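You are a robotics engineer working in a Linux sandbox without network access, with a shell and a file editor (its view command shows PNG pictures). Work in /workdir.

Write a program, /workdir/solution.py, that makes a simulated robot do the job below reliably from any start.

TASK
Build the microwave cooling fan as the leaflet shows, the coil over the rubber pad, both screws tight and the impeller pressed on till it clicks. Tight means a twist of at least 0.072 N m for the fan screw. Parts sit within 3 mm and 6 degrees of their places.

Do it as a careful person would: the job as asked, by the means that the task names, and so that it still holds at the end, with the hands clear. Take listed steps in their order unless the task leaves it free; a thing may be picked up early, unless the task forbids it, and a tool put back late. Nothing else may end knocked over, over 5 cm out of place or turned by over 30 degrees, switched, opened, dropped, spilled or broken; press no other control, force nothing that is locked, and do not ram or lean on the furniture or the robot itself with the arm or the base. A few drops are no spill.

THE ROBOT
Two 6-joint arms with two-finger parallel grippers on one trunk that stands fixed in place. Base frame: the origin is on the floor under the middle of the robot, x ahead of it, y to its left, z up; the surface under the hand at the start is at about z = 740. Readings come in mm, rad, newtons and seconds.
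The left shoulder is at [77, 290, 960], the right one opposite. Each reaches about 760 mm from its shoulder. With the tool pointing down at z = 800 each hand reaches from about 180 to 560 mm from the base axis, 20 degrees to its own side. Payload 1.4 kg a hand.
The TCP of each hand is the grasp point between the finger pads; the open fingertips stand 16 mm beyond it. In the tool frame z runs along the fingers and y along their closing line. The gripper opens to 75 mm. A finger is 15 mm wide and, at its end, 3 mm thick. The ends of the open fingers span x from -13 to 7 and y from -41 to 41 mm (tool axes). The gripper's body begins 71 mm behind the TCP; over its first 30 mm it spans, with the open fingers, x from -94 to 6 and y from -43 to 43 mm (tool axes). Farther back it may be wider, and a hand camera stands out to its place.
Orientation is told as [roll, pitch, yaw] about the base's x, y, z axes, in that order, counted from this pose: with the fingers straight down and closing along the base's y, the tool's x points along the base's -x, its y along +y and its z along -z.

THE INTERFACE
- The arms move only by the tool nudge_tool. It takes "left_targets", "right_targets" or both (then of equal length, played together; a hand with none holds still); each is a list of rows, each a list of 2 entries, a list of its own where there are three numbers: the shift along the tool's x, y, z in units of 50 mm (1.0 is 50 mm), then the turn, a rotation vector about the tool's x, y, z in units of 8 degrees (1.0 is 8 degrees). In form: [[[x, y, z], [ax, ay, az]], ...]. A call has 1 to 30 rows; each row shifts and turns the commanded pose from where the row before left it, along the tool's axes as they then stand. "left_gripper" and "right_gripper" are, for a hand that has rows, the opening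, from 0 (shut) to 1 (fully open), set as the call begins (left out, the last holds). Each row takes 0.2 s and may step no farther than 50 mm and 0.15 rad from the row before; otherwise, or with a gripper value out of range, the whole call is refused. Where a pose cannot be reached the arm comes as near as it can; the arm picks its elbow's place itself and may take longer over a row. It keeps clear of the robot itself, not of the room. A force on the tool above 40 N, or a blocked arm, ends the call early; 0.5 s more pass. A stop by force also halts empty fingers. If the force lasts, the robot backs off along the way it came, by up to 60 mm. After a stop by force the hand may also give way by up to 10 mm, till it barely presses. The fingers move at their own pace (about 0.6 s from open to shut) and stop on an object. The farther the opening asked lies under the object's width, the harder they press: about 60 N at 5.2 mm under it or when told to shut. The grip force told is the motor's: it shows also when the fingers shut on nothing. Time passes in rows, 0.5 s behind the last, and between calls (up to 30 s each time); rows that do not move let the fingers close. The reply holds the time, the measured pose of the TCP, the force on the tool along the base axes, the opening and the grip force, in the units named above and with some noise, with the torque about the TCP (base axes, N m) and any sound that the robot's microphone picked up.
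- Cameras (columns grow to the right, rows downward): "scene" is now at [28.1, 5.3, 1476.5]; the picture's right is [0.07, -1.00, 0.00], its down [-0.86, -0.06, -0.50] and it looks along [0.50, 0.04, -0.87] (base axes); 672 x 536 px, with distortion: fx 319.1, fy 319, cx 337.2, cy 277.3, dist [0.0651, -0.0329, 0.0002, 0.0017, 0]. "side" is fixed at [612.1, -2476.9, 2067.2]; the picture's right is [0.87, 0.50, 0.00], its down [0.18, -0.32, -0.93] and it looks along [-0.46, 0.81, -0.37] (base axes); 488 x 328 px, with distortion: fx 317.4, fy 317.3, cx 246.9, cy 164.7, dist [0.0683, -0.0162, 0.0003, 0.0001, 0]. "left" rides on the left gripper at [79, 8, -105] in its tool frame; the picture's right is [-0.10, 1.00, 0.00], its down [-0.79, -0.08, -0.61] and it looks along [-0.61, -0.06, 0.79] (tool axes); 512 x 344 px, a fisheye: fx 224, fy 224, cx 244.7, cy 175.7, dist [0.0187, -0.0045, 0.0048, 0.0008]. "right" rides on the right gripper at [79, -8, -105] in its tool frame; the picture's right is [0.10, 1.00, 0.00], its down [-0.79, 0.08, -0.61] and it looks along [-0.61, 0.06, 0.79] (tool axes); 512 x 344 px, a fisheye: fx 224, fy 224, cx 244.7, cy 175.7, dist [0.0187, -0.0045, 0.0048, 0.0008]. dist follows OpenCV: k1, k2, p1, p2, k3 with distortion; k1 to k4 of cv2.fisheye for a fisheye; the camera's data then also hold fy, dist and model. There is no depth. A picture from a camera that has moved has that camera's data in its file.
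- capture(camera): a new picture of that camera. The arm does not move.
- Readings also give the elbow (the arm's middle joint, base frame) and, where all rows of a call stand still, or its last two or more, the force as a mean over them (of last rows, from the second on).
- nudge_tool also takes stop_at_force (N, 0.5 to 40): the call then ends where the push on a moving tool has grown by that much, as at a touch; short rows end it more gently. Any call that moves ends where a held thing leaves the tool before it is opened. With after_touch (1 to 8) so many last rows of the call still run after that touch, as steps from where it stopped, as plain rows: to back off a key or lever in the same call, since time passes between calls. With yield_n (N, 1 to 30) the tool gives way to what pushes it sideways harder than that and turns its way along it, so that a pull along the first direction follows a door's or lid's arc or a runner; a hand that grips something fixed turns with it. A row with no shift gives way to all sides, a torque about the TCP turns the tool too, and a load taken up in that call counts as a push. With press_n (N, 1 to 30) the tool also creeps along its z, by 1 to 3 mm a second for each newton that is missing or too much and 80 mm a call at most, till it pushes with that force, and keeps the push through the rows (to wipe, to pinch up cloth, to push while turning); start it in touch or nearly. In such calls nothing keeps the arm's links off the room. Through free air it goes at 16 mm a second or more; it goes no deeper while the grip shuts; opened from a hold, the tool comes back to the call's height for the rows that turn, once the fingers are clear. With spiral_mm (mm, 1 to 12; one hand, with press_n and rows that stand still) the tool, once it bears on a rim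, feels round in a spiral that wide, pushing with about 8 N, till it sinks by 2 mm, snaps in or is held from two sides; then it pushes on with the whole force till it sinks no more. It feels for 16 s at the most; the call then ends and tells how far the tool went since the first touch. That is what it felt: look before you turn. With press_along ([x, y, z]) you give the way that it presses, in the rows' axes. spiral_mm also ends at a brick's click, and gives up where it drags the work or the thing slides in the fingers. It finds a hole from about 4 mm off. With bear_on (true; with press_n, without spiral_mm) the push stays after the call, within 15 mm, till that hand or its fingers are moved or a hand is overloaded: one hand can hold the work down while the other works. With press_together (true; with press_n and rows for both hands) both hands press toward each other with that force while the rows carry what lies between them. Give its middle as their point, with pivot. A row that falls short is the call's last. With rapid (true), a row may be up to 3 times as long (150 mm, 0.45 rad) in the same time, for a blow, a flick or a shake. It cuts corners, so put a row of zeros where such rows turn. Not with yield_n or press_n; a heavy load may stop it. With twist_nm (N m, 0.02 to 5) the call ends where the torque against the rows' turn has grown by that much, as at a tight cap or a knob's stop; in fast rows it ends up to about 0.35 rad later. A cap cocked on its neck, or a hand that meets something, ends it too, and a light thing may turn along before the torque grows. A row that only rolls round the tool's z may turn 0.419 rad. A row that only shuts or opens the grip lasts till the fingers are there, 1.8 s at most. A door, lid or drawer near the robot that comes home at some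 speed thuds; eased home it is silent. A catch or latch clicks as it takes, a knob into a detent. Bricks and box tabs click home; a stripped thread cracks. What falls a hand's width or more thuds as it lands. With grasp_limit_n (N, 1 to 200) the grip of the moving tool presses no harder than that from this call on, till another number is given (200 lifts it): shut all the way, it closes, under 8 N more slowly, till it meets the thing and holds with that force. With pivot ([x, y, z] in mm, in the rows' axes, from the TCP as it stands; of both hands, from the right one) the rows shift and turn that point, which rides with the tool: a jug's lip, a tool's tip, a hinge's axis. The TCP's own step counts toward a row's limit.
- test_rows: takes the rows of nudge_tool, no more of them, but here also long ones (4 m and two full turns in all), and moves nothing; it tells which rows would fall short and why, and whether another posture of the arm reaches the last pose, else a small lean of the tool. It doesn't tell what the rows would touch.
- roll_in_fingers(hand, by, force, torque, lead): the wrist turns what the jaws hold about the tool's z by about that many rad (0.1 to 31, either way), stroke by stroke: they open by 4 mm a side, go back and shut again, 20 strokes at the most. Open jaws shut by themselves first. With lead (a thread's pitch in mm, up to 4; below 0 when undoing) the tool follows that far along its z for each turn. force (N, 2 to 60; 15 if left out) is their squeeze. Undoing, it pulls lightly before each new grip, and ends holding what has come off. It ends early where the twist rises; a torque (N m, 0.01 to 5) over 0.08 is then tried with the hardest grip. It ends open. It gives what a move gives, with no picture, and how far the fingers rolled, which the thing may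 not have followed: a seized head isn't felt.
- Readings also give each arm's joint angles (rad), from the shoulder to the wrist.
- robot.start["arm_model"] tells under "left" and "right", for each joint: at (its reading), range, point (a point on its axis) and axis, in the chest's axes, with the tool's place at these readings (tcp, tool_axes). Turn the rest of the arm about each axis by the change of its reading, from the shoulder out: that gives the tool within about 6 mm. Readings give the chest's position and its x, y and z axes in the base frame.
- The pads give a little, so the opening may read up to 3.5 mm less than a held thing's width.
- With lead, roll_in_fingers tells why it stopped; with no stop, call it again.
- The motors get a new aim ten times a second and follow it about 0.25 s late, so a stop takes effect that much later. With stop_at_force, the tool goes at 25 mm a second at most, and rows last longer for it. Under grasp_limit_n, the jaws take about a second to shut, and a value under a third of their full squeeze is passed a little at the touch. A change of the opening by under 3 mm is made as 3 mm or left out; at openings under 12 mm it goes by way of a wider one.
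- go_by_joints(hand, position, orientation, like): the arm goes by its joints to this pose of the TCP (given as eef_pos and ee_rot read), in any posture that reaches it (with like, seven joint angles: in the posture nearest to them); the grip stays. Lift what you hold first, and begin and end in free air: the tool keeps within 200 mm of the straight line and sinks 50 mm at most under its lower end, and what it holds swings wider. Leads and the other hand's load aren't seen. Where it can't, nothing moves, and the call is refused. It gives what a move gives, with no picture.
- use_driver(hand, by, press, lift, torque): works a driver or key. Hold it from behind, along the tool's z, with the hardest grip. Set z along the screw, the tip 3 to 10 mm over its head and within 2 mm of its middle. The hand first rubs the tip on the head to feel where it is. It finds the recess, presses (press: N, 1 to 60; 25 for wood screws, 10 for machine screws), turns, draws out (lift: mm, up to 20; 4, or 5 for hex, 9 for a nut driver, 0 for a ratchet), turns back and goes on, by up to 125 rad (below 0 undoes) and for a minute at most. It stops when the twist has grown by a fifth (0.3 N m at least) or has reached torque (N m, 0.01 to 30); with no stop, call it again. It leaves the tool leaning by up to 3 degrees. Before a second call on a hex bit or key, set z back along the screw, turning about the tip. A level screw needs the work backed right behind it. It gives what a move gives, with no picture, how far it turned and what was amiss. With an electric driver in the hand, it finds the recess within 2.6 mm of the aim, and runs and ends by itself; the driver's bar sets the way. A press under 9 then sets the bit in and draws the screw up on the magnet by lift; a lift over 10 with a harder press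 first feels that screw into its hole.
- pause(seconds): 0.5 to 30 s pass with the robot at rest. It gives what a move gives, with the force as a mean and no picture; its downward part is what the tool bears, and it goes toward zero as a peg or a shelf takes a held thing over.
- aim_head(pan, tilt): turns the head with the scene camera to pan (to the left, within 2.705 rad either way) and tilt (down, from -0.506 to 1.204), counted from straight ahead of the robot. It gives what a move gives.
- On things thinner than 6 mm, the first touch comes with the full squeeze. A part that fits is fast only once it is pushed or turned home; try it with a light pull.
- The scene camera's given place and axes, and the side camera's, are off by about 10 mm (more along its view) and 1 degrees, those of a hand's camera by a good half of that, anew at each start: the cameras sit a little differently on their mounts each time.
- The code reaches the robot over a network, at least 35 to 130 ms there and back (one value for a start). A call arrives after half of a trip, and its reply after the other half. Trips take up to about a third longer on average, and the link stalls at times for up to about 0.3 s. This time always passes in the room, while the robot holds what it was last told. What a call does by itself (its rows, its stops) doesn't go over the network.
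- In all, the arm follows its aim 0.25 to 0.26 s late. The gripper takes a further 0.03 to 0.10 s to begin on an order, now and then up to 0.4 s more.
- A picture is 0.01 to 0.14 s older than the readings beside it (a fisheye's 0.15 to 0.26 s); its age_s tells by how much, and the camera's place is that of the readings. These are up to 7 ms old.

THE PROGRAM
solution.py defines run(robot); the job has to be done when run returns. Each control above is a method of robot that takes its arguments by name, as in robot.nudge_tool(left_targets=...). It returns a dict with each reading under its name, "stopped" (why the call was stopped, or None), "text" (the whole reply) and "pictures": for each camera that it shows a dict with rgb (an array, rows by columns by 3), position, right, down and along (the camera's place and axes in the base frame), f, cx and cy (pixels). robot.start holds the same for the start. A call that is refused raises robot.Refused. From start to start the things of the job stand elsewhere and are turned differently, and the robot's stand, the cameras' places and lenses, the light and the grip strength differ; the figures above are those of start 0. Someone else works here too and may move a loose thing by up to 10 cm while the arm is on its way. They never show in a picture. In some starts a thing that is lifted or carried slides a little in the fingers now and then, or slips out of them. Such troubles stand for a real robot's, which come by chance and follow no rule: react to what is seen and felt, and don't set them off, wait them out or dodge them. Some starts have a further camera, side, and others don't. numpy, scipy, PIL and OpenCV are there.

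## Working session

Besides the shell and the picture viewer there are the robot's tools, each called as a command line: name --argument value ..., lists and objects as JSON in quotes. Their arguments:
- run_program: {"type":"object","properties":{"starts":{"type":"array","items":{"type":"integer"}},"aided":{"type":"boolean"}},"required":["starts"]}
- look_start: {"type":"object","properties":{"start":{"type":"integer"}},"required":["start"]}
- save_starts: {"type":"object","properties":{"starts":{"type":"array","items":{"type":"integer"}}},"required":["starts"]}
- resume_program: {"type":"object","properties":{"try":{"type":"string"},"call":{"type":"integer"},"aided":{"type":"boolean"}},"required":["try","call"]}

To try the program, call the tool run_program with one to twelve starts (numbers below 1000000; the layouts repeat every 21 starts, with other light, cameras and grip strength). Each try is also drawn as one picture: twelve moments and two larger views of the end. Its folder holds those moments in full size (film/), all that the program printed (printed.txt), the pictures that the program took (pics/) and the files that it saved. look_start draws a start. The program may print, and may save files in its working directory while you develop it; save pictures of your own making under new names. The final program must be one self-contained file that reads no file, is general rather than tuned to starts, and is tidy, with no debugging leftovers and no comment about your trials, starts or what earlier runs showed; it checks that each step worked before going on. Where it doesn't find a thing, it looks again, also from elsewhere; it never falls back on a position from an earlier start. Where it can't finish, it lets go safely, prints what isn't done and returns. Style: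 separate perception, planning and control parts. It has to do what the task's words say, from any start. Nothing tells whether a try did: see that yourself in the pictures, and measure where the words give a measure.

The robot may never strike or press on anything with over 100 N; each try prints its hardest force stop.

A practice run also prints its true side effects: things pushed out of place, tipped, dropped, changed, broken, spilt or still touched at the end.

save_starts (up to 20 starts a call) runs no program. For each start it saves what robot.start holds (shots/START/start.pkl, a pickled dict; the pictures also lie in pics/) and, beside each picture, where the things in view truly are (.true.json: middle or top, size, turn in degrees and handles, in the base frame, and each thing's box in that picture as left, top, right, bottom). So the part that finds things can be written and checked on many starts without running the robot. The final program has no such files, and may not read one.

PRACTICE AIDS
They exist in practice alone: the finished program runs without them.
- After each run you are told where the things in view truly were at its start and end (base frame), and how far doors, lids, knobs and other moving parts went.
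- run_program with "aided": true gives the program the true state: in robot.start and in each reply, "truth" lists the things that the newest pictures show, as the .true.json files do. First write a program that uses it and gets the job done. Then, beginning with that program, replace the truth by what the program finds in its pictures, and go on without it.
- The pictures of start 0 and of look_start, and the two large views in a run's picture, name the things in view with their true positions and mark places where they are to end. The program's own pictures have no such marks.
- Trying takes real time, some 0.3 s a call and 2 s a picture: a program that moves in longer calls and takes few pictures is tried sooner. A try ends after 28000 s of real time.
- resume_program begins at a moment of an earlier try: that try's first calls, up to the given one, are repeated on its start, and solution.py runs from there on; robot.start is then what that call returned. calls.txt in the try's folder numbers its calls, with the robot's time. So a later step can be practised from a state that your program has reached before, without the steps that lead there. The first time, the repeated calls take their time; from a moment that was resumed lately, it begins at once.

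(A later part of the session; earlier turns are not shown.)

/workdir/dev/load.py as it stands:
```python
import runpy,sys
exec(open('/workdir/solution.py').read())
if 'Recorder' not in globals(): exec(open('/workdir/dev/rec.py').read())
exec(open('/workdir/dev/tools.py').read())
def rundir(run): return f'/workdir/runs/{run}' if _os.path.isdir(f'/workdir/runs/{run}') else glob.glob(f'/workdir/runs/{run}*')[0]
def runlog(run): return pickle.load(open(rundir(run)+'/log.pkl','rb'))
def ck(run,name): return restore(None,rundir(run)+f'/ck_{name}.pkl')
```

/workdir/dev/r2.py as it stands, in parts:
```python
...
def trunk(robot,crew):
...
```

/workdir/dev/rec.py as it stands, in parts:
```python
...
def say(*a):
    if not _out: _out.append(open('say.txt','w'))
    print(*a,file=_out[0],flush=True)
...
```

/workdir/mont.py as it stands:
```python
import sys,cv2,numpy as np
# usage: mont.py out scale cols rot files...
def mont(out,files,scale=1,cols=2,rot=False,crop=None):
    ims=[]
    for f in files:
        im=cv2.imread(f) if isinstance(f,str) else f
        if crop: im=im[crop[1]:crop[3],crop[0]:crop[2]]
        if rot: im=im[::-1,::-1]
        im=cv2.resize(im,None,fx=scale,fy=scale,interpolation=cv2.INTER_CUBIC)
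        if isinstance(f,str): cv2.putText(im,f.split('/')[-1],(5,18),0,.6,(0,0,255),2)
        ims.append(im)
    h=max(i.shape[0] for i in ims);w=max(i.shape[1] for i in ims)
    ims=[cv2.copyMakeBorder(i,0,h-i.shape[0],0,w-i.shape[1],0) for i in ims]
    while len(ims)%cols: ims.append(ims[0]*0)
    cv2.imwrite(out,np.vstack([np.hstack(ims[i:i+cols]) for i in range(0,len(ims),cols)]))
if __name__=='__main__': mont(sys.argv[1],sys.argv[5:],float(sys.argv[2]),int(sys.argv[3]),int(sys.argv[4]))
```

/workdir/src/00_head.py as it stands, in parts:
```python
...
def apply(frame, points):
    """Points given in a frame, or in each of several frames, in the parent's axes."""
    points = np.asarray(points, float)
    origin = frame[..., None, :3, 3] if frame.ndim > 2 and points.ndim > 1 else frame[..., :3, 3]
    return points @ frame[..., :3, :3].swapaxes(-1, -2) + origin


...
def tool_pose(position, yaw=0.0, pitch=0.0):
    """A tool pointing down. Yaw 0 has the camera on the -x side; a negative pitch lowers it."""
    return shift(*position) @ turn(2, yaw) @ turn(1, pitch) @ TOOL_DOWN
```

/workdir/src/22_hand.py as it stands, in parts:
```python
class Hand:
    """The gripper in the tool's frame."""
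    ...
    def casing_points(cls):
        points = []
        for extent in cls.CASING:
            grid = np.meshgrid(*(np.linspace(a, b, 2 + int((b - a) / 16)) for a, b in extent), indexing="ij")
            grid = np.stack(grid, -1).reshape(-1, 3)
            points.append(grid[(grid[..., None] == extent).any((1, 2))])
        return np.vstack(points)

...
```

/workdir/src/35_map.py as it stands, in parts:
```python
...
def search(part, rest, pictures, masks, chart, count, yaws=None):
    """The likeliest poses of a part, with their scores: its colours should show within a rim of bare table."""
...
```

run_program --starts '[1,3,5,8,9,13]' --aided true

```text
start 1: the program ran to its end; ended at 370 s after 218 calls; force stops 0; side effects: none; picture: runs/019_start1/film.png
truly, at the start (base frame, mm): fan base middle [462.0, -37.0, 776.0], turned -91.0 degrees; rubber grommet middle [271.0, -81.0, 745.0], turned -16.0 degrees; brass spacer middle [360.0, -179.0, 745.0], turned -62.0 degrees; brass spacer middle [370.0, 218.0, 745.0], turned 91.0 degrees; rubber grommet middle [249.0, -10.0, 745.0], turned -174.0 degrees; brass spacer middle [370.0, 108.0, 745.0], turned 52.0 degrees; brass spacer middle [272.0, 249.0, 745.0], turned 45.0 degrees; flat bearing bridge middle [350.0, 290.0, 744.0], turned -164.0 degrees; fan rotor middle [305.0, 163.0, 781.0], turned 53.0 degrees; fan stator middle [338.0, -3.0, 754.0], turned 166.0 degrees; blue bearing bridge middle [231.0, 125.0, 746.0], turned -88.0 degrees; thrust collar middle [333.0, -88.0, 745.0], turned -10.0 degrees; fan impeller middle [523.0, -188.0, 753.0], turned 81.0 degrees; fan screw middle [369.0, -134.0, 744.0], turned -176.0 degrees; fan screw middle [428.0, -185.0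, 744.0], turned 96.0 degrees; stator rest middle [446.0, 260.0, 745.0], turned -90.0 degrees
truly, at the end (base frame, mm): fan base middle [462.0, -37.0, 776.0], turned -91.0 degrees; rubber grommet middle [460.0, -15.0, 757.0], turned 163.0 degrees; brass spacer middle [360.0, -179.0, 745.0], turned -62.0 degrees; brass spacer middle [370.0, 218.0, 745.0], turned 91.0 degrees; rubber grommet middle [459.0, -60.0, 757.0], turned 136.0 degrees; brass spacer middle [370.0, 108.0, 745.0], turned 52.0 degrees; brass spacer middle [272.0, 249.0, 745.0], turned 45.0 degrees; flat bearing bridge middle [350.0, 290.0, 744.0], turned -164.0 degrees; fan rotor middle [305.0, 163.0, 781.0], turned 53.0 degrees; fan stator middle [338.0, -3.0, 754.0], turned 166.0 degrees; blue bearing bridge middle [231.0, 125.0, 746.0], turned -88.0 degrees; thrust collar middle [333.0, -88.0, 745.0], turned -10.0 degrees; fan impeller middle [523.0, -188.0, 753.0], turned 81.0 degrees; fan screw middle [369.0, -134.0, 744.0], turned -176.0 degrees; fan screw middle [428.0, -185.0, 744.0], turned 96.0 degrees; stator rest middle [446.0, 260.0, 745.0], turned -90.0 degrees

start 3: the program ran to its end; ended at 591 s after 318 calls; force stops 0; side effects: fm rotor is still touched; picture: runs/019_start3/film.png
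truly, at the start (base frame, mm): fan base middle [467.0, 5.0, 776.0], turned -104.0 degrees; rubber grommet middle [524.0, -150.0, 745.0], turned 86.0 degrees; brass spacer middle [573.0, 8.0, 745.0], turned -78.0 degrees; rubber grommet middle [421.0, 165.0, 745.0], turned 102.0 degrees; brass spacer middle [309.0, -1.0, 745.0], turned -4.0 degrees; brass spacer middle [490.0, -131.0, 745.0], turned -111.0 degrees; flat bearing bridge middle [386.0, 345.0, 744.0], turned -15.0 degrees; fan rotor middle [618.0, 49.0, 781.0], turned 17.0 degrees; fan stator middle [469.0, 292.0, 758.0], turned -36.0 degrees; blue bearing bridge middle [403.0, -116.0, 746.0], turned -20.0 degrees; fan impeller middle [539.0, -234.0, 753.0], turned -12.0 degrees; fan screw middle [326.0, -118.0, 744.0], turned 144.0 degrees; fan screw block middle [442.0, -250.0, 748.0], turned -90.0 degrees; green screwdriver middle [424.0, -402.0, 755.0], turned 25.0 degrees; stator rest middle [486.0, 249.0, 745.0], turned -89.0 degrees; rotor block middle [552.0, 140.0, 749.0], turned -90.0 degrees
truly, at the end (base frame, mm): fan base middle [467.0, 5.0, 776.0], turned -104.0 degrees; rubber grommet middle [459.0, -16.0, 757.0], turned 100.0 degrees; brass spacer middle [573.0, 8.0, 745.0], turned -78.0 degrees; rubber grommet middle [471.0, 27.0, 757.0], turned 98.0 degrees; brass spacer middle [471.0, 27.0, 775.0], turned 9.0 degrees; brass spacer middle [459.0, -17.0, 775.0], turned 101.0 degrees; flat bearing bridge middle [465.0, 6.0, 766.0], turned -104.0 degrees; fan rotor middle [471.0, 10.0, 818.0], turned -52.0 degrees; blue bearing bridge middle [403.0, -116.0, 746.0], turned -20.0 degrees; thrust collar middle [619.0, -40.0, 745.0], turned -169.0 degrees; fan impeller middle [539.0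, -234.0, 753.0], turned -12.0 degrees; fan screw middle [326.0, -118.0, 744.0], turned 144.0 degrees; fan screw middle [601.0, -95.0, 744.0], turned -45.0 degrees; rotor block middle [552.0, 140.0, 749.0], turned -90.0 degrees; green screwdriver middle [424.0, -402.0, 755.0], turned 25.0 degrees; fan screw block middle [442.0, -250.0, 748.0], turned -90.0 degrees

start 5: the program ran to its end; ended at 546 s after 314 calls; force stops 0; side effects: none; picture: runs/019_start5/film.png
truly, at the start (base frame, mm): fan base middle [362.0, -56.0, 776.0], turned 51.0 degrees; rubber grommet middle [605.0, 45.0, 745.0], turned -8.0 degrees; brass spacer middle [549.0, -170.0, 745.0], turned -168.0 degrees; brass spacer middle [559.0, 126.0, 745.0], turned 35.0 degrees; rubber grommet middle [518.0, -79.0, 745.0], turned -172.0 degrees; brass spacer middle [581.0, -62.0, 745.0], turned 124.0 degrees; brass spacer middle [537.0, 193.0, 745.0], turned -80.0 degrees; flat bearing bridge middle [594.0, 218.0, 744.0], turned 95.0 degrees; fan rotor middle [513.0, 160.0, 781.0], turned 43.0 degrees; fan stator middle [496.0, 28.0, 754.0], turned 73.0 degrees; blue bearing bridge middle [254.0, -133.0, 746.0], turned 23.0 degrees; thrust collar middle [602.0, -135.0, 745.0], turned -158.0 degrees; fan impeller middle [379.0, -261.0, 753.0], turned -4.0 degrees; fan screw middle [308.0, 70.0, 744.0], turned 134.0 degrees; fan screw middle [209.0, -100.0, 743.0], turned -153.0 degrees; fan screw block middle [277.0, -206.0, 748.0], turned -135.0 degrees
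truly, at the end (base frame, mm): fan base middle [362.0, -56.0, 776.0], turned 51.0 degrees; rubber grommet middle [378.0, -40.0, 757.0], turned -102.0 degrees; brass spacer middle [378.0, -41.0, 775.0], turned 6.0 degrees; brass spacer middle [350.0, -75.0, 803.0], turned -148.0 degrees; rubber grommet middle [350.0, -75.0, 757.0], turned -147.0 degrees; brass spacer middle [378.0, -40.0, 803.0], turned 22.0 degrees; brass spacer middle [350.0, -75.0, 775.0], turned -118.0 degrees; flat bearing bridge middle [364.0, -58.0, 766.0], turned 51.0 degrees; fan rotor middle [364.0, -58.0, 798.0], turned 7.0 degrees; fan stator middle [352.0, -49.0, 789.0], turned 51.0 degrees; blue bearing bridge middle [254.0, -133.0, 746.0], turned 23.0 degrees; thrust collar middle [602.0, -135.0, 745.0], turned -158.0 degrees; fan impeller middle [379.0, -261.0, 753.0], turned -4.0 degrees; fan screw middle [308.0, 70.0, 744.0], turned 134.0 degrees; fan screw middle [209.0, -100.0, 743.0], turned -153.0 degrees; fan screw block middle [277.0, -206.0, 748.0], turned -135.0 degrees

start 8: the program ran to its end; ended at 714 s after 429 calls; force stops 0; side effects: fm screw0 is still touched; picture: runs/019_start8/film.png
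truly, at the start (base frame, mm): fan base middle [494.0, 92.0, 776.0], turned 107.0 degrees; rubber grommet middle [548.0, 333.0, 745.0], turned 27.0 degrees; brass spacer middle [394.0, 91.0, 745.0], turned -130.0 degrees; rubber grommet middle [347.0, 336.0, 745.0], turned -120.0 degrees; flat bearing bridge middle [398.0, 422.0, 744.0], turned -120.0 degrees; fan rotor middle [341.0, 132.0, 781.0], turned 48.0 degrees; fan stator middle [447.0, 247.0, 754.0], turned -54.0 degrees; blue bearing bridge middle [650.0, -6.0, 746.0], turned 22.0 degrees; thrust collar middle [436.0, 318.0, 745.0], turned -153.0 degrees; fan impeller middle [614.0, -117.0, 753.0], turned 81.0 degrees; fan screw block middle [492.0, -100.0, 748.0], turned -90.0 degrees; green screwdriver middle [488.0, -248.0, 755.0], turned 9.0 degrees; stator rest middle [546.0, 410.0, 745.0], turned -90.0 degrees; rotor block middle [602.0, 290.0, 749.0], turned -90.0 degrees
truly, at the end (base frame, mm): fan base middle [494.0, 92.0, 776.0], turned 107.0 degrees; rubber grommet middle [490.0, 114.0, 757.0], turned -3.0 degrees; brass spacer middle [490.0, 114.0, 803.0], turned 21.0 degrees; brass spacer middle [503.0, 71.0, 775.0], turned -142.0 degrees; rubber grommet middle [503.0, 72.0, 757.0], turned 21.0 degrees; brass spacer middle [490.0, 115.0, 775.0], turned -156.0 degrees; brass spacer middle [503.0, 71.0, 803.0], turned -170.0 degrees; flat bearing bridge middle [497.0, 93.0, 766.0], turned 107.0 degrees; fan rotor middle [497.0, 93.0, 798.0], turned -147.0 degrees; fan stator middle [483.0, 89.0, 789.0], turned 107.0 degrees; blue bearing bridge middle [496.0, 93.0, 814.0], turned -74.0 degrees; thrust collar middle [436.0, 318.0, 745.0], turned -153.0 degrees; fan impeller middle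 [614.0, -117.0, 753.0], turned 81.0 degrees; fan screw middle [491.0, 111.0, 869.0], turned -71.0 degrees; fan screw middle [629.0, 110.0, 744.0], turned -100.0 degrees; fan screw block middle [492.0, -100.0, 748.0], turned -90.0 degrees

start 9: the program ran to its end; ended at 694 s after 414 calls; force stops 0; side effects: fm screw0 is still touched; picture: runs/019_start9/film.png
truly, at the start (base frame, mm): fan base middle [459.0, 21.0, 776.0], turned -86.0 degrees; rubber grommet middle [490.0, 129.0, 745.0], turned 171.0 degrees; brass spacer middle [314.0, 276.0, 745.0], turned -176.0 degrees; rubber grommet middle [337.0, 379.0, 745.0], turned -160.0 degrees; brass spacer middle [566.0, -7.0, 745.0], turned 118.0 degrees; brass spacer middle [352.0, -34.0, 745.0], turned -118.0 degrees; flat bearing bridge middle [305.0, 24.0, 744.0], turned -74.0 degrees; fan rotor middle [362.0, 181.0, 781.0], turned 172.0 degrees; fan stator middle [412.0, 355.0, 754.0], turned 129.0 degrees; blue bearing bridge middle [310.0, 151.0, 746.0], turned -107.0 degrees; thrust collar middle [370.0, -119.0, 745.0], turned -38.0 degrees; fan impeller middle [564.0, -158.0, 753.0], turned -88.0 degrees; fan screw block middle [442.0, -200.0, 748.0], turned -90.0 degrees; stator rest middle [496.0, 310.0, 745.0], turned -90.0 degrees; rotor block middle [552.0, 190.0, 749.0], turned -90.0 degrees; green screwdriver middle [553.0, -318.0, 755.0], turned 27.0 degrees
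truly, at the end (base frame, mm): fan base middle [459.0, 21.0, 776.0], turned -86.0 degrees; rubber grommet middle [457.0, -2.0, 757.0], turned -35.0 degrees; brass spacer middle [454.0, 44.0, 803.0], turned -132.0 degrees; brass spacer middle [454.0, 43.0, 775.0], turned 3.0 degrees; rubber grommet middle [454.0, 43.0, 757.0], turned 168.0 degrees; brass spacer middle [457.0, -2.0, 803.0], turned 153.0 degrees; flat bearing bridge middle [456.0, 20.0, 766.0], turned -86.0 degrees; fan rotor middle [456.0, 21.0, 798.0], turned 164.0 degrees; fan stator middle [470.0, 22.0, 789.0], turned -87.0 degrees; blue bearing bridge middle [456.0, 21.0, 814.0], turned -87.0 degrees; thrust collar middle [370.0, -119.0, 745.0], turned -38.0 degrees; fan impeller middle [564.0, -158.0, 753.0], turned -88.0 degrees; fan screw middle [642.0, -46.0, 745.0], turned 15.0 degrees; fan screw middle [342.0, 2.0, 743.0], turned 1.0 degrees; leaflet middle [786.0, -26.0, 873.0], turned -84.0 degrees; fan screw block middle [442.0, -200.0, 748.0], turned -90.0 degrees

start 13: the program ran to its end; ended at 209 s after 114 calls; force stops 0; side effects: none; picture: runs/019_start13/film.png
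truly, at the start (base frame, mm): fan base middle [441.0, 102.0, 776.0], turned 147.0 degrees; rubber grommet middle [407.0, 348.0, 745.0], turned 50.0 degrees; brass spacer middle [314.0, 175.0, 745.0], turned 25.0 degrees; brass spacer middle [458.0, -48.0, 745.0], turned 35.0 degrees; rubber grommet middle [303.0, 123.0, 745.0], turned 11.0 degrees; brass spacer middle [421.0, 409.0, 745.0], turned 100.0 degrees; flat bearing bridge middle [625.0, 103.0, 744.0], turned -93.0 degrees; fan rotor middle [345.0, 375.0, 781.0], turned -74.0 degrees; fan stator middle [449.0, 264.0, 754.0], turned -16.0 degrees; blue bearing bridge middle [346.0, -30.0, 746.0], turned 4.0 degrees; thrust collar middle [326.0, 217.0, 745.0], turned 177.0 degrees; fan impeller middle [593.0, -80.0, 753.0], turned -106.0 degrees; fan screw middle [341.0, -138.0, 743.0], turned -89.0 degrees; stator rest middle [496.0, 360.0, 745.0], turned -90.0 degrees; rotor block middle [552.0, 240.0, 749.0], turned -90.0 degrees; fan screw block middle [442.0, -150.0, 748.0], turned -90.0 degrees
truly, at the end (base frame, mm): fan base middle [441.0, 102.0, 776.0], turned 147.0 degrees; rubber grommet middle [424.0, 117.0, 757.0], turned 2.0 degrees; brass spacer middle [314.0, 175.0, 745.0], turned 25.0 degrees; brass spacer middle [458.0, -48.0, 745.0], turned 35.0 degrees; rubber grommet middle [461.0, 92.0, 757.0], turned 10.0 degrees; flat bearing bridge middle [625.0, 103.0, 744.0], turned -93.0 degrees; fan rotor middle [345.0, 375.0, 781.0], turned -74.0 degrees; fan stator middle [449.0, 264.0, 754.0], turned -16.0 degrees; blue bearing bridge middle [346.0, -30.0, 746.0], turned 4.0 degrees; thrust collar middle [326.0, 217.0, 745.0], turned 177.0 degrees; fan impeller middle [593.0, -80.0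, 753.0], turned -106.0 degrees; fan screw middle [341.0, -138.0, 743.0], turned -89.0 degrees; fan screw middle [632.0, -217.0, 744.0], turned -27.0 degrees; rotor block middle [552.0, 240.0, 749.0], turned -90.0 degrees; stator rest middle [496.0, 360.0, 745.0], turned -90.0 degrees; fan screw block middle [442.0, -150.0, 748.0], turned -90.0 degrees
```

```bash
cd /workdir; for d in runs/019_*; do echo $d; grep -h "FAILED\|missing\|NOT SEATED" $d/say.txt | cut -c1-150; grep -h CHECKPOINT $d/say.txt | tail -2 | tr '\n' ' '; echo; done
```

```text
runs/019_start1
missing []
FAILED the flat bridge could not be taken up
CHECKPOINT 2 call 169 t 246.1 cpu 20 CHECKPOINT end call 218 t 370.0 cpu 24 
runs/019_start13
missing []
FAILED no flat bridge lies within reach
CHECKPOINT 2 call 114 t 209.1 cpu 19 CHECKPOINT end call 114 t 209.1 cpu 19 
runs/019_start3
missing []
FAILED the rotor does not go onto the flat bridge
CHECKPOINT 5 call 198 t 361.9 cpu 22 CHECKPOINT end call 318 t 591.4 cpu 26 
runs/019_start5
missing []
FAILED the left arm was stopped: stopped in row 12 (left hand): the arm was blocked (arm near the robot's body); the commanded pose is now the measure
CHECKPOINT 9 call 313 t 542.6 cpu 27 CHECKPOINT end call 314 t 545.6 cpu 27 
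runs/019_start8
missing []
FAILED the base is not where it was
CHECKPOINT 10 call 417 t 688.7 cpu 32 CHECKPOINT end call 429 t 713.6 cpu 33 
runs/019_start9
missing []
FAILED the fingers did not get hold of the screw
CHECKPOINT 10 call 363 t 590.1 cpu 31 CHECKPOINT end call 414 t 694.2 cpu 44 
```

```bash
cd /workdir; cat > dev/sl.sh <<'EOF'
#!/bin/bash
# sl.sh RUN FROM TO [grep -v pattern]: log between two patterns
awk -v a="$2" -v b="$3" '$0~a{p=1} p{print} p&&b!=""&&$0~b{exit}' runs/$1/say.txt | grep -v "${4:-^  ~}" | sed 's/  */ /g' | cut -c1-${W:-140}
EOF
chmod +x dev/sl.sh; dev/sl.sh 019_start8 "CHECKPOINT 5 " "" "^  ~\|wrist"
```

```text
CHECKPOINT 5 call 240 t 401.4 cpu 22
[240] PLAN rotor left cost 0.4 [352.7 124.98 780.57] tilt 0.20 0.20 J6 1.8 grip 6
 land [243] [-0.81 -0.06 0.02]
 [245] in hand error [-0.68 0.32 -0.05]
 [246] closed 4.8 58.9 N [-11.7 -0. 68.89]
 [247] lifted 4.8 59.0 N
 [250] look: off entry [ 1.44 -1.06 64.03] turn [-8. 5. 3.] open 4.8
 land [251] [-0.72 0.08 -1.82]
 [252] look: off entry [-1.79 1.19 3.72] turn [ 6. -4. 1.] open 4.8
 [255] trim miss 0.18 dip depth 8.8 [ 0.89 1.68 -8.88]
 [256] look: off entry [ 1.14 1.78 -9.47] turn [ 11. -31. -31.] open 4.8
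 [257] seat [-0.02 2.66 -3.25] [-1.0, 0.6, 0.6]
 [258] look: off entry [ 1.19 1.89 -8.23] turn [12. -4. -3.] open 4.8
 truth: base [494.0, 92.0, 776.0] 107.0 0 spacer(-23 -2 35 y111 t0) grommet(-22 -3 17 y-86 t0) spacer(22 -3 35 y97 t0) bridge(0 -3 26 y0 t0)
CHECKPOINT 6 call 262 t 438.2 cpu 23
[262] PLAN stator left relay cost 2.1 [459.61 238.09 753.41] tilt 0.01 0.01 J6 1.6 grip 59
 land [265] [ 0.31 -0.05 0.3 ]
 [266] in hand error [-0.64 -0.38 0.67]
 [267] closed 58.7 58.9 N [ 4.63 0. 24.6 ]
 [268] lifted 58.7 59.1 N
[275] PLAN stator left cost 1.0 [381.01 28.6 754.61] tilt 0.10 0.23 J6 -0.7 grip 59
 land [279] [-0.38 1.26 1.06]
 [281] in hand error [ 0.07 -0.18 1.78]
 [282] closed 59.0 59.2 N [-4.21 0. 26.09]
 [283] lifted 59.0 59.0 N
 [285] look: off entry [ 2.32 0.44 57.09] turn [-21. -7. -9.] open 59.0
 land [286] [-1.82 2.7 -5.46]
 land [288] [-0.07 1.4 -1.24]
 [289] look: off entry [-2.76 0.06 6.21] turn [-4. 4. -4.] open 59.0
 [293] trim miss 0.93 dip depth 9.5 [ 0.09 -0.03 -9.52]
 [294] look: off entry [ 0.3 -0.12 -9.81] turn [ 7. -14. 14.] open 59.0
 [295] seat [-0.16 -0.97 0.15] [-4.0, 1.9, 2.0]
 [296] look: off entry [ -0.14 -0.15 -32.26] turn [ 3. -2. -5.] open 59.0
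 truth: base [494.0, 92.0, 776.0] 107.0 0 spacer(-23 -2 35 y111 t0) grommet(-22 -3 17 y-86 t0) spacer(22 -3 35 y97 t0) bridge(0 -3 26 y0 t0)
CHECKPOINT 7 call 300 t 505.3 cpu 26
[300] PLAN spacer left cost 1.7 [671.4 199.58 744.96] tilt 0.60 0.60 J6 0.8 grip 14
 land [303] [ 0.81 -0.57 3.27]
 [306] contact above 1.5
 [306] in hand error [ 1.27 0.63 -0.72]
 [307] closed 12.3 59.3 N [ 5.79 -0. 17.83]
 [308] lifted 12.3 59.1 N
 [310] look: off entry [ 3.14 -0.14 51.76] turn [ 5. -21. 2.] open 12.3
 land [311] [-0.49 0.14 0.11]
 [312] look: off entry [0.42 0.22 5.81] turn [-4. 16. 0.] open 12.3
 [316] trim miss 0.63 dip depth -2.6 [-0.77 -0.17 2.62]
 [317] rub depth -2.5 [-2.33 0.17 2.51]
 [318] look: off entry [-1.83 -0.15 1.54] turn [-20. 27. -59.] open 12.3
 land [320] [0.22 0.23 0.52]
 [321] look: off entry [-0.96 -2.11 6.23] turn [-8. 4. 3.] open 12.3
 [323] trim miss 0.13 dip depth 8.5 [ 0.3 0.44 -8.49]
 [324] look: off entry [ 0.49 0.99 -8.85] turn [ 22. -10. 23.] open 12.3
 [325] seat [ 0.37 0.94 -0.74] [-1.3, -0.1, 4.0]
 [326] look: off entry [ 0.31 1.2 -14.68] turn [ 4. 24. -5.] open 12.3
 truth: base [494.0, 92.0, 776.0] 107.0 0 grommet(22 -3 17 y-110 t0) spacer(-23 -2 35 y111 t0) grommet(-22 -3 17 y-86 t0) spacer(22 -3 35 y9
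CHECKPOINT 8 call 330 t 548.6 cpu 27
[330] PLAN spacer left cost 2.2 [703.24 163.01 745.08] tilt 0.76 0.76 J6 1.2 grip 14
 land [333] [-1.45 0.13 -1.65]
 [337] contact above 1.6
 [337] in hand error [ 1.54 0.14 -1.28]
 [338] closed 12.1 59.3 N [ 7.17 -0. 16.61]
 [339] lifted 11.9 58.7 N
 [341] look: off entry [ 0.44 -0.78 52.17] turn [13. 4. 11.] open 11.9
 land [342] [ 0.08 0.96 -1.57]
 [343] look: off entry [-1.54 -0.89 3.15] turn [-19. -1. -3.] open 11.9
 [345] trim miss 0.40 dip depth -1.5 [-0.76 -0.29 1.47]
 [346] rub depth -1.3 [-3.2 0.02 1.31]
 [347] look: off entry [-2.35 -0.13 0.34] turn [-2. 5. 2.] open 11.9
 land [349] [-0.48 0.82 0.33]
 [350] look: off entry [ 2.75 -2.05 7.03] turn [-15. 8. -2.] open 11.9
 [354] trim miss 0.51 dip depth -1.6 [-0.53 -0.29 1.61]
 [355] rub depth -1.8 [-3.08 0.87 1.82]
 [356] look: off entry [-5.24 0.81 -0.04] turn [ -6. 53. -59.] open 11.9
 land [358] [ 0.62 2.16 -0.97]
 [359] look: off entry [-0.59 -1.86 5.66] turn [-7. -0. -3.] open 11.9
 [361] trim miss 0.40 dip depth 8.1 [ 0.47 0.07 -8.07]
 [362] look: off entry [ 1.08 -0.27 -8.51] turn [ 14. -11. -4.] open 11.9
 [363] seat [ 0.93 -0.74 -1.24] [-2.7, 0.2, 5.0]
 [364] look: off entry [ 3.26 -0.01 -12.54] turn [-2. 3. 5.] open 11.9
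 truth: base [494.0, 92.0, 776.0] 107.0 0 grommet(22 -3 17 y-110 t0) spacer(22 -3 63 y-87 t0) spacer(-23 -2 35 y111 t0) grommet(-22 -3 17 y-
CHECKPOINT 9 call 368 t 605.9 cpu 29
[368] PLAN blue bridge right relay cost 3.2 [657.94 -20.92 745.15] tilt 0.70 0.70 J6 0.3 grip 18
 land [372] [2.46 0.2 1.28]
 [376] contact above 1.1
 [376] in hand error [-0.35 0.49 1. ]
 [377] closed 17.2 58.7 N [ 5.34 -0. 19.79]
 [378] lifted 17.2 58.5 N
[384] PLAN blue bridge left cost 1.0 [383.4 25.44 746. ] tilt 0.30 0.30 J6 0.9 grip 18
 land [388] [-1.24 1.07 -0.22]
 [392] contact above 2.3
 [392] in hand error [0.54 0.9 1.86]
 [393] closed 17.2 59.0 N [ 2.55 0. 20.24]
 [394] lifted 17.2 59.4 N
 [396] look: off entry [-1.58 -0.84 21.42] turn [-7. 2. 12.] open 17.2
 land [397] [ 0.23 -1.1 3.54]
 land [399] [-0.43 -0.51 0.04]
 [400] look: off entry [ 0.75 -1.24 3.96] turn [-10. 3. -3.] open 17.2
 [402] trim miss 0.29 dip depth 5.4 [ 1.14 1.17 -5.37]
 [403] look: off entry [ 2.22 1.69 -5.58] turn [ 9. 5. -9.] open 17.2
 land [405] [-0.93 -0.59 -2.04]
 [406] look: off entry [-2.41 0.07 3.5 ] turn [-2. -5. 5.] open 17.2
 [410] trim miss 0.71 dip depth 5.1 [ 0.62 0.5 -5.1 ]
 [411] look: off entry [ 0.17 1.71 -6.15] turn [ 7. -26. 18.] open 17.2
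 [412] seat [-0.9 0.65 -1.9 ] [-0.6, 0.7, 2.0]
 [413] look: off entry [ 1.64 -0.85 -35.79] turn [ 14. -13. -5.] open 17.2
 truth: base [494.0, 92.0, 776.0] 107.0 0 grommet(22 -3 17 y-110 t0) spacer(22 -3 63 y-86 t0) spacer(-23 -2 35 y111 t0) grommet(-22 -3 17 y-
CHECKPOINT 10 call 417 t 688.7 cpu 32
[417] PLAN screw right cost 1.7 [413.31 -51.93 744.44] tilt 0.50 0.92 J6 -0.8 grip 8.6
 land [421] [0.89 1.18 1.49]
 [425] contact above 3.7
 [425] in hand error [0.72 1.88 0.36]
 [426] closed 7.7 59.5 N [13.03 -0. 22.51]
 [427] lifted 7.7 58.7 N
FAILED the base is not where it was
 truth: base [494.0, 92.0, 776.0] 107.0 0 grommet(22 -3 17 y-110 t0) spacer(22 -3 63 y-86 t0) spacer(-23 -2 35 y111 t0) grommet(-22 -3 17 y-
CHECKPOINT end call 429 t 713.6 cpu 33
```

```bash
cd /workdir; cat > dev/st.py <<'EOF'
import sys,re,glob
for f in sorted(glob.glob(f'/workdir/runs/{sys.argv[1]}*/say.txt')):
    out=[]; last=''
    for l in open(f):
        n=lambda s:[float(x) for x in re.findall(r'-?\d+\.?\d*',s)]
        if ' PLAN ' in l:
            m=re.search(r'PLAN (.*?) (left|right) (relay)?.*tilt (\S+) (\S+) J6 (\S+)',l); out.append('\n  %s %s%s t%s/%s j%s:'%(m[1][:6],m[2][0],' RELAY' if m[3] else '',m[4],m[5],m[6]))
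        elif 'contact above' in l: out.append('c%.1f'%n(l)[-1])
        elif 'trim miss' in l: v=n(l); out.append('| m%.1f d%.1f'%(v[1],v[2])); last='dip' if v[2]<3.5 else ''
        elif 'rub depth' in l: out.append('r%.1f'%n(l)[1])
        elif 'look: off' in l and last=='dip': out.append('L%.1f'%-n(l)[3]); last=''
        elif '] seat' in l: out.append('s%.1f'%n(l)[3])
        elif 'GONE' in l or 'FAILED' in l: out.append(l.strip()[:70])
    print(f.split('/')[3],*out)
EOF
python dev/st.py 019
```

```text
019_start1 
  gromme r t0.00/0.00 j-1.7: c0.6 | m0.3 d6.8 s1.0 
  gromme r t0.00/0.00 j1.7: c0.7 | m0.1 d7.1 s1.2 
  flat b l t0.50/0.50 j1.0: GONE 
  flat b l t0.50/0.50 j1.0: GONE 
  flat b l t0.50/0.50 j1.0: GONE 
  flat b l t0.50/0.50 j1.0: GONE 
  flat b l t0.50/0.50 j1.0: GONE 
  flat b l t0.50/0.50 j1.0: GONE 
  flat b l t0.50/0.50 j1.0: GONE 
  flat b l t0.50/0.50 j1.0: GONE FAILED the flat bridge could not be taken up
019_start13 
  gromme l t0.00/0.00 j1.6: c1.2 | m0.4 d9.3 s1.4 
  gromme l t0.00/0.00 j1.6: c1.1 | m0.4 d10.8 s0.9 FAILED no flat bridge lies within reach
019_start3 
  gromme l t0.00/0.00 j-1.5: c0.5 | m0.4 d3.0 r14.8 L14.5 s2.3 
  gromme r t0.10/0.10 j1.8: c1.1 | m0.4 d7.5 s0.1 
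  flat b l t0.40/0.40 j1.2: GONE 
  flat b l t0.40/0.40 j1.2: c0.5 | m0.5 d7.6 s1.3 
  spacer l t0.00/0.00 j-1.5: c0.6 | m0.1 d11.2 s3.2 
  spacer r t0.00/0.00 j-1.7: c1.3 | m0.3 d8.9 s1.1 
  rotor l t0.60/0.60 j1.3: GONE 
  rotor l t0.60/0.60 j1.3: | m1.3 d-1.4 r-1.6 L-2.2 | m2.4 d-0.7 r-0.5 L-1.1 | m4.7 d0.0 r-0.2 L-0.7 | m3.5 d0.1 r0.1 L-0.2 | m6.1 d1.3 r1.3 L0.6 | m5.7 d1.5 r1.5 L0.5 | m6.2 d2.2 r2.0 L0.9 FAILED the rotor does not go onto the flat bridge
019_start5 
  gromme r t0.10/0.10 j1.6: c1.9 | m0.4 d9.9 s0.1 
  gromme l t0.50/0.50 j1.6: GONE 
  gromme l t0.50/0.50 j1.6: c-1.0 | m0.3 d1.3 r2.0 L0.9 | m0.4 d2.0 r3.4 L3.7 s1.2 
  flat b l t0.40/0.40 j1.5: GONE 
  flat b l t0.20/0.20 j-1.6: c0.5 | m0.2 d9.8 s1.0 
  spacer l t0.00/0.00 j-1.7: c1.0 | m0.4 d13.3 s1.3 
  spacer r t0.20/0.20 j1.6: c1.7 | m0.3 d11.1 s0.7 
  rotor l t0.10/0.10 j-1.6: | m0.2 d10.2 s-1.1 
  stator r t0.50/0.64 j1.4: | m1.0 d2.8 r2.9 L3.5 s-2.4 
  spacer l t0.10/0.10 j-1.6: c0.7 | m0.3 d11.6 s-1.3 
  spacer l t0.70/0.70 j1.6: c-0.6 | m0.3 d9.4 s-0.6 
  blue b l t0.10/0.10 j-1.6: FAILED the left arm was stopped: stopped in row 12 (left hand): the ar
019_start8 
  gromme l t0.10/0.10 j1.8: c2.0 | m0.3 d12.9 s3.1 
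  gromme l t0.10/0.10 j-1.6: c2.4 | m0.1 d-3.5 r-1.7 L-0.6 | m0.6 d-3.0 r-2.8 L-1.9 | m0.3 d0.1 r15.9 L16.3 s2.5 
  flat b l t0.40/0.40 j0.9: c3.1 c-0.1 | m0.8 d-4.8 r-4.5 L-3.7 | m0.5 d-4.5 r-4.5 L-3.6 | m0.8 d-4.2 r-4.1 L-3.1 | m0.4 d8.6 s1.0 
  spacer l t0.10/0.10 j1.8: c2.6 | m0.1 d12.4 s1.9 
  spacer l t0.50/0.50 j1.5: c2.1 c-0.0 | m0.1 d9.2 s1.9 
  rotor l t0.20/0.20 j1.8: | m0.2 d8.8 s-3.2 
  stator l RELAY t0.01/0.01 j1.6: 
  stator l t0.10/0.23 j-0.7: | m0.9 d9.5 s0.1 
  spacer l t0.60/0.60 j0.8: c1.5 | m0.6 d-2.6 r-2.5 L-1.5 | m0.1 d8.5 s-0.7 
  spacer l t0.76/0.76 j1.2: c1.6 | m0.4 d-1.5 r-1.3 L-0.3 | m0.5 d-1.6 r-1.8 L0.0 | m0.4 d8.1 s-1.2 
  blue b r RELAY t0.70/0.70 j0.3: c1.1 
  blue b l t0.30/0.30 j0.9: c2.3 | m0.3 d5.4 | m0.7 d5.1 s-1.9 
  screw r t0.50/0.92 j-0.8: c3.7 FAILED the base is not where it was
019_start9 
  gromme l t0.00/0.00 j-1.5: c1.6 c0.7 | m0.3 d-1.5 r-0.4 L-2.2 | m0.4 d10.9 s0.7 
  gromme l t0.00/0.00 j1.6: c0.2 | m0.3 d12.9 s1.4 
  flat b l t0.10/0.10 j0.9: c1.0 | m0.1 d11.9 s-0.4 
  spacer l t0.00/0.00 j1.7: c0.7 c0.1 | m0.3 d10.4 s1.2 
  spacer l t0.00/0.00 j1.6: c0.3 | m0.3 d9.6 s1.1 
  rotor l t0.00/0.00 j-1.6: | m0.4 d9.9 s-1.4 
  stator l RELAY t0.00/0.04 j1.5: 
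  stator l t0.30/0.17 j-0.6: | m0.7 d2.3 r2.3 L1.8 | m1.1 d14.1 s0.2 
  spacer l t0.20/0.20 j-1.5: c2.8 | m0.4 d10.2 s0.2 
  spacer r t0.60/0.60 j-1.0: c2.4 c-0.1 | m0.3 d-2.5 r-2.4 L-2.0 | m0.0 d8.5 s0.1 
  blue b l t0.20/0.20 j0.9: c0.9 | m0.9 d6.6 s1.8 s-2.5 
  screw l RELAY t0.40/0.40 j1.0: 
  screw l RELAY t0.40/0.40 j-1.4: 
  screw l RELAY t0.50/0.50 j0.8: c0.4 c-0.1 
  screw r t0.70/0.72 j-1.7: GONE 
  screw r RELAY t0.70/0.70 j1.5: c1.8 c0.4 FAILED the fingers did not get hold of the screw
```

```bash
cd /workdir; grep -h "resight flat\|resight rotor\|resight grommet" runs/019_start{1,3,5}/say.txt | cut -c1-120 | awk 'NR<9 || NR>14' | head -40; python - <<'EOF'
import pickle,glob,re
f=glob.glob('/workdir/runs/019_*/trunk.pkl')[0]
T=pickle.load(open(f,'rb'))
print(T[0][4][:900]); print(T[60 if len(T)>60 else 30][4][:900])
EOF
```

```text
  ~ [119] resight grommet q0.86 n86 d [ 0.9  1.5 -0.1] [0 0 0] colour 0.50 [np.float64(0.86)]
  ~ [121] resight grommet q0.85 n86 d [-0.6  1.4 -0.1] [0 0 0] colour 0.33 [np.float64(0.85)]
  ~ [124] resight grommet q0.86 n87 d [ 0.4 -0.3 -0.1] [0 0 0] colour 0.37 [np.float64(0.86)]
  ~ [143] resight grommet q0.87 n86 d [ 2.1  1.1 -0. ] [0 0 0] colour 0.57 [np.float64(0.87)]
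  ~ [145] resight grommet q0.81 n87 d [-1.7  1.4  0. ] [0 0 0] colour 0.33 [np.float64(0.81)]
  ~ [149] resight grommet q0.81 n86 d [ 0.7 -0.2 -0. ] [0 0 0] colour 0.37 [np.float64(0.81)]
  ~ [172] resight flat bridge q0.53 n141 d [3.8 1.  1.9] [  2  -4 -34] colour 0.11 [np.float64(0.53)]
  ~ [178] resight flat bridge q0.48 n167 d [ 3.2 -0.6  1.2] [ 1 -2 -1] colour 0.09 [np.float64(0.48)]
  ~ [73] resight grommet q0.84 n87 d [1.9 1.1 0. ] [0 0 0] colour 0.70 [np.float64(0.84)]
  ~ [75] resight grommet q0.79 n86 d [ 0.  -0.4  0. ] [0 0 0] colour 0.74 [np.float64(0.79)]
  ~ [77] resight grommet q0.77 n86 d [-0.1 -0.2 -0.1] [0 0 0] colour 0.75 [np.float64(0.77)]
  ~ [98] resight grommet q0.82 n86 d [ 2.1 -0.3  0.2] [0 0 0] colour 0.39 [np.float64(0.82)]
  ~ [100] resight grommet q0.75 n86 d [0.1 0.1 0.3] [0 0 0] colour 0.35 [np.float64(0.75)]
  ~ [103] resight grommet q0.81 n86 d [0.5 0.1 0. ] [0 0 0] colour 0.32 [np.float64(0.81)]
  ~ [122] resight flat bridge q0.60 n141 d [1.3 1.1 0.7] [  0  -2 -17] colour 0.19 [np.float64(0.6)]
  ~ [128] resight flat bridge q0.59 n141 d [2.4 0.2 0.1] [-2 -4  8] colour 0.22 [np.float64(0.59)]
  ~ [130] resight flat bridge q0.63 n141 d [-1.1  0.2  1.2] [-1  1 -8] colour 0.16 [np.float64(0.63)]
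  ~ [133] resight flat bridge q0.65 n168 d [ 0.5 -0.1 -0.1] [ 2 -1 -5] colour 0.10 [np.float64(0.65)]
  ~ [201] resight rotor q0.39 n181 d [ 9.6 -1.  -0.7] [-5  2  0] colour 0.48 [np.float64(0.39)]
  ~ [208] resight rotor q0.49 n184 d [ 5.  -1.6  1.9] [-2 -3  0] colour 0.54 [np.float64(0.49)]
  ~ [215] resight rotor q0.47 n184 d [0.7 0.8 0.8] [ 1 -5  0] colour 0.59 [np.float64(0.47)]
  ~ [221] resight rotor q0.49 n184 d [ 1.4 -0.7  0.1] [ 2 -9  0] colour 0.60 [np.float64(0.49)]
  ~ [72] resight grommet q0.83 n86 d [ 1.1  2.4 -0.1] [0 0 0] colour 0.52 [np.float64(0.83)]
  ~ [74] resight grommet q0.81 n86 d [ 1.5 -1.6 -0. ] [0 0 0] colour 0.48 [np.float64(0.81)]
  ~ [77] resight grommet q0.79 n86 d [ 0.8 -0.3 -0.2] [0 0 0] colour 0.47 [np.float64(0.79)]
  ~ [96] resight grommet q0.24 n87 d [-7.2  2.2  0. ] [0 0 0] colour 0.33 [np.float64(0.24)]
  ~ [102] resight grommet q0.82 n87 d [ 0.4 -0.   0.2] [0 0 0] colour 0.78 [np.float64(0.82)]
  ~ [104] resight grommet q0.73 n87 d [-0.8 -2.6  0.3] [0 0 0] colour 0.78 [np.float64(0.73)]
  ~ [107] resight grommet q0.68 n87 d [-0.9  1.5  0.4] [0 0 0] colour 0.80 [np.float64(0.68)]
  ~ [132] resight flat bridge q0.32 n168 d [ 0.2 -2.9  0.3] [  -2   -1 -111] colour 0.35 [np.float64(0.32)]
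  ~ [139] resight flat bridge q0.81 n141 d [0.3 1.9 0.3] [2 1 9] colour 0.81 [np.float64(0.81)]
  ~ [141] resight flat bridge q0.82 n141 d [ 0.5 -0.5  0.2] [4 1 3] colour 0.89 [np.float64(0.82)]
  ~ [144] resight flat bridge q0.78 n141 d [ 0.4  0.3 -1.1] [ 2  0 -2] colour 0.89 [np.float64(0.78)]
  ~ [217] resight rotor q0.62 n168 d [-2.7  1.3 -1.8] [-1  0  0] colour 0.64 [np.float64(0.62)]
  ~ [219] resight rotor q0.55 n168 d [ 0.  -2.1 -0.3] [-6  1  0] colour 0.56 [np.float64(0.55)]
right hand would fall short: row 15, 16, 17, 18, 19, 20, 21 (row 15: the arm would meet the robot's body; short by 10.0 mm and 0.0 rad; no clear posture reaches the last pose from here)
right hand would fall short: row 15, 16, 17, 18, 19, 20, 21 (row 15: the arm would meet the robot's body; short by 12.0 mm and 0.0 rad; no clear posture reaches the last pose from here)
```

```bash
cd /workdir; cat > dev/tr.py <<'EOF'
exec(open('/workdir/dev/load.py').read())
import re
f=glob.glob('/workdir/runs/019_*/trunk.pkl')[0]
T=pickle.load(open(f,'rb'))
for y,yaw,z,pitch,text in T:
    m=re.search(r'\(row (\d+): ([^;]*)',text)
    if not m: print(y,yaw,z,pitch,text[:60]); continue
    x=330-10*(int(m[1])-1); tool=tool_pose((x,y,z),yaw,pitch); P=apply(tool,Hand.casing_points()); k=P[:,0].argmin()
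    print(y,yaw,z,pitch,'x',x,'body' if 'body' in m[2] else m[2][:25],'nearest',P[k].round(),'cam',apply(tool,(79,-8,-105)).round())
EOF
python dev/tr.py | sed 's/  */ /g'; grep -A3 "PLAN blue" runs/019_start5/say.txt | cut -c1-300; S=runs/019_start1/seen; rm -f v/m.png; python mont.py v/m.png 1 5 0 $S/0172*.jpg $S/0178*.jpg runs/019_start3/seen/{0122,0201,0221}*.jpg runs/019_start5/seen/{0096,0132}*.jpg runs/019_start8/seen/0429*.jpg
```

```text
-200 -0.9 757 0 x 190 body nearest [ 102. -139. 899.] cam [ 135. -143. 862.]
-200 -0.9 757 0.4 x 180 body nearest [ 119. -173. 880.] cam [ 154. -180. 884.]
-200 -0.9 900 0 every row is in reach
-200 0 757 0 x 190 body nearest [ 88. -231. 899.] cam [ 111. -208. 862.]
-200 0 757 0.4 x 150 body nearest [ 91. -231. 880.] cam [ 118. -208. 884.]
-200 0 900 0 every row is in reach
-200 0.9 757 0 x 190 body nearest [ 102. -261. 899.] cam [ 147. -267. 862.]
-200 0.9 757 0.4 x 180 body nearest [ 119. -227. 880.] cam [ 166. -230. 884.]
-200 0.9 900 0 x 160 body nearest [ 72. -261. 1042.] cam [ 117. -267. 1005.]
-200 1.8 757 0 x 220 body nearest [ 155. -119. 858.] cam [ 246. -275. 862.]
-200 1.8 757 0.4 x 220 body nearest [148. -88. 813.] cam [ 235. -229. 884.]
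-200 1.8 900 0 every row is in reach
-100 -0.9 757 0 x 190 body nearest [102. -39. 899.] cam [135. -43. 862.]
-100 -0.9 757 0.4 x 180 body nearest [119. -73. 880.] cam [154. -80. 884.]
-100 -0.9 900 0 every row is in reach
-100 0 757 0 x 160 body nearest [ 58. -131. 899.] cam [ 81. -108. 862.]
-100 0 757 0.4 x 150 body nearest [ 91. -131. 880.] cam [ 118. -108. 884.]
-100 0 900 0 every row is in reach
-100 0.9 757 0 x 190 body nearest [ 102. -161. 899.] cam [ 147. -167. 862.]
-100 0.9 757 0.4 x 180 body nearest [ 119. -127. 880.] cam [ 166. -130. 884.]
-100 0.9 900 0 every row is in reach
-100 1.8 757 0 x 220 body nearest [155. -19. 858.] cam [ 246. -175. 862.]
-100 1.8 757 0.4 x 220 body nearest [148. 12. 813.] cam [ 235. -129. 884.]
-100 1.8 900 0 every row is in reach
0 -0.9 757 0 x 190 body nearest [102. 61. 899.] cam [135. 57. 862.]
0 -0.9 757 0.4 x 180 body nearest [119. 27. 880.] cam [154. 20. 884.]
0 -0.9 900 0 x 140 joint 6 at its end (1 is nearest [ 52. 61. 1042.] cam [ 85. 57. 1005.]
0 0 757 0 x 160 body nearest [ 58. -31. 899.] cam [ 81. -8. 862.]
0 0 757 0.4 x 150 body nearest [ 91. -31. 880.] cam [118. -8. 884.]
0 0 900 0 every row is in reach
0 0.9 757 0 x 190 body nearest [102. -61. 899.] cam [147. -67. 862.]
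0 0.9 757 0.4 x 330 joint 4 at its end (1 is nearest [269. -27. 880.] cam [316. -30. 884.]
0 0.9 900 0 every row is in reach
0 1.8 757 0 x 220 body nearest [155. 81. 858.] cam [246. -75. 862.]
0 1.8 757 0.4 x 220 body nearest [148. 112. 813.] cam [235. -29. 884.]
0 1.8 900 0 every row is in reach
80 -0.9 757 0 x 190 body nearest [102. 141. 899.] cam [135. 137. 862.]
80 -0.9 757 0.4 x 180 body nearest [119. 107. 880.] cam [154. 100. 884.]
80 -0.9 900 0 x 170 joint 6 at its end (1 is nearest [ 82. 141. 1042.] cam [ 115. 137. 1005.]
80 0 757 0 x 160 body nearest [ 58. 49. 899.] cam [ 81. 72. 862.]
80 0 757 0.4 x 330 joint 4 at its end (1 is nearest [271. 49. 880.] cam [298. 72. 884.]
80 0 900 0 every row is in reach
80 0.9 757 0 x 190 body nearest [102. 19. 899.] cam [147. 13. 862.]
80 0.9 757 0.4 x 330 joint 4 at its end (1 is nearest [269. 53. 880.] cam [316. 50. 884.]
80 0.9 900 0 x 330 joint 4 at its end (1 is nearest [ 242. 19. 1042.] cam [ 287. 13. 1005.]
80 1.8 757 0 x 220 body nearest [155. 161. 858.] cam [246. 5. 862.]
80 1.8 757 0.4 x 330 joint 4 at its end (1 is nearest [258. 192. 813.] cam [345. 51. 884.]
80 1.8 900 0 every row is in reach
[313] PLAN blue bridge left  cost 0.3 [ 261.38 -125.31  746.83] tilt 0.10 0.10 J6 -1.6 grip 18
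    >> [314] nudge_tool left hand out of reach, approached as far as the arm can: row 11 (row 11: the arm would meet the robot's body; short by 6.0 mm and 0.035 rad) | stops so far: 1 | stopped in row 12 (left hand): the arm was blocked (arm near the robot's body); the commanded pose is now the meas
FAILED the left arm was stopped: stopped in row 12 (left hand): the arm was blocked (arm near the robot's body); the commanded pose is now the measured one
   truth: base [362.0, -56.0, 776.0] 51.0 0 grommet(23 -2 17 y-153 t0) spacer(22 -3 35 y-45 t0) spacer(-22 -3 63 y161 t0) grommet(-22 -3 17 y162 t0) spacer(23 -2 63 y-29 t0) spacer(-22 -3 35 y-169 t0) bridge(-0 -3 26 y0 t0) rotor(-0 -3 58 y-44 t0) stator(-1 12 49 y0 t0)
```

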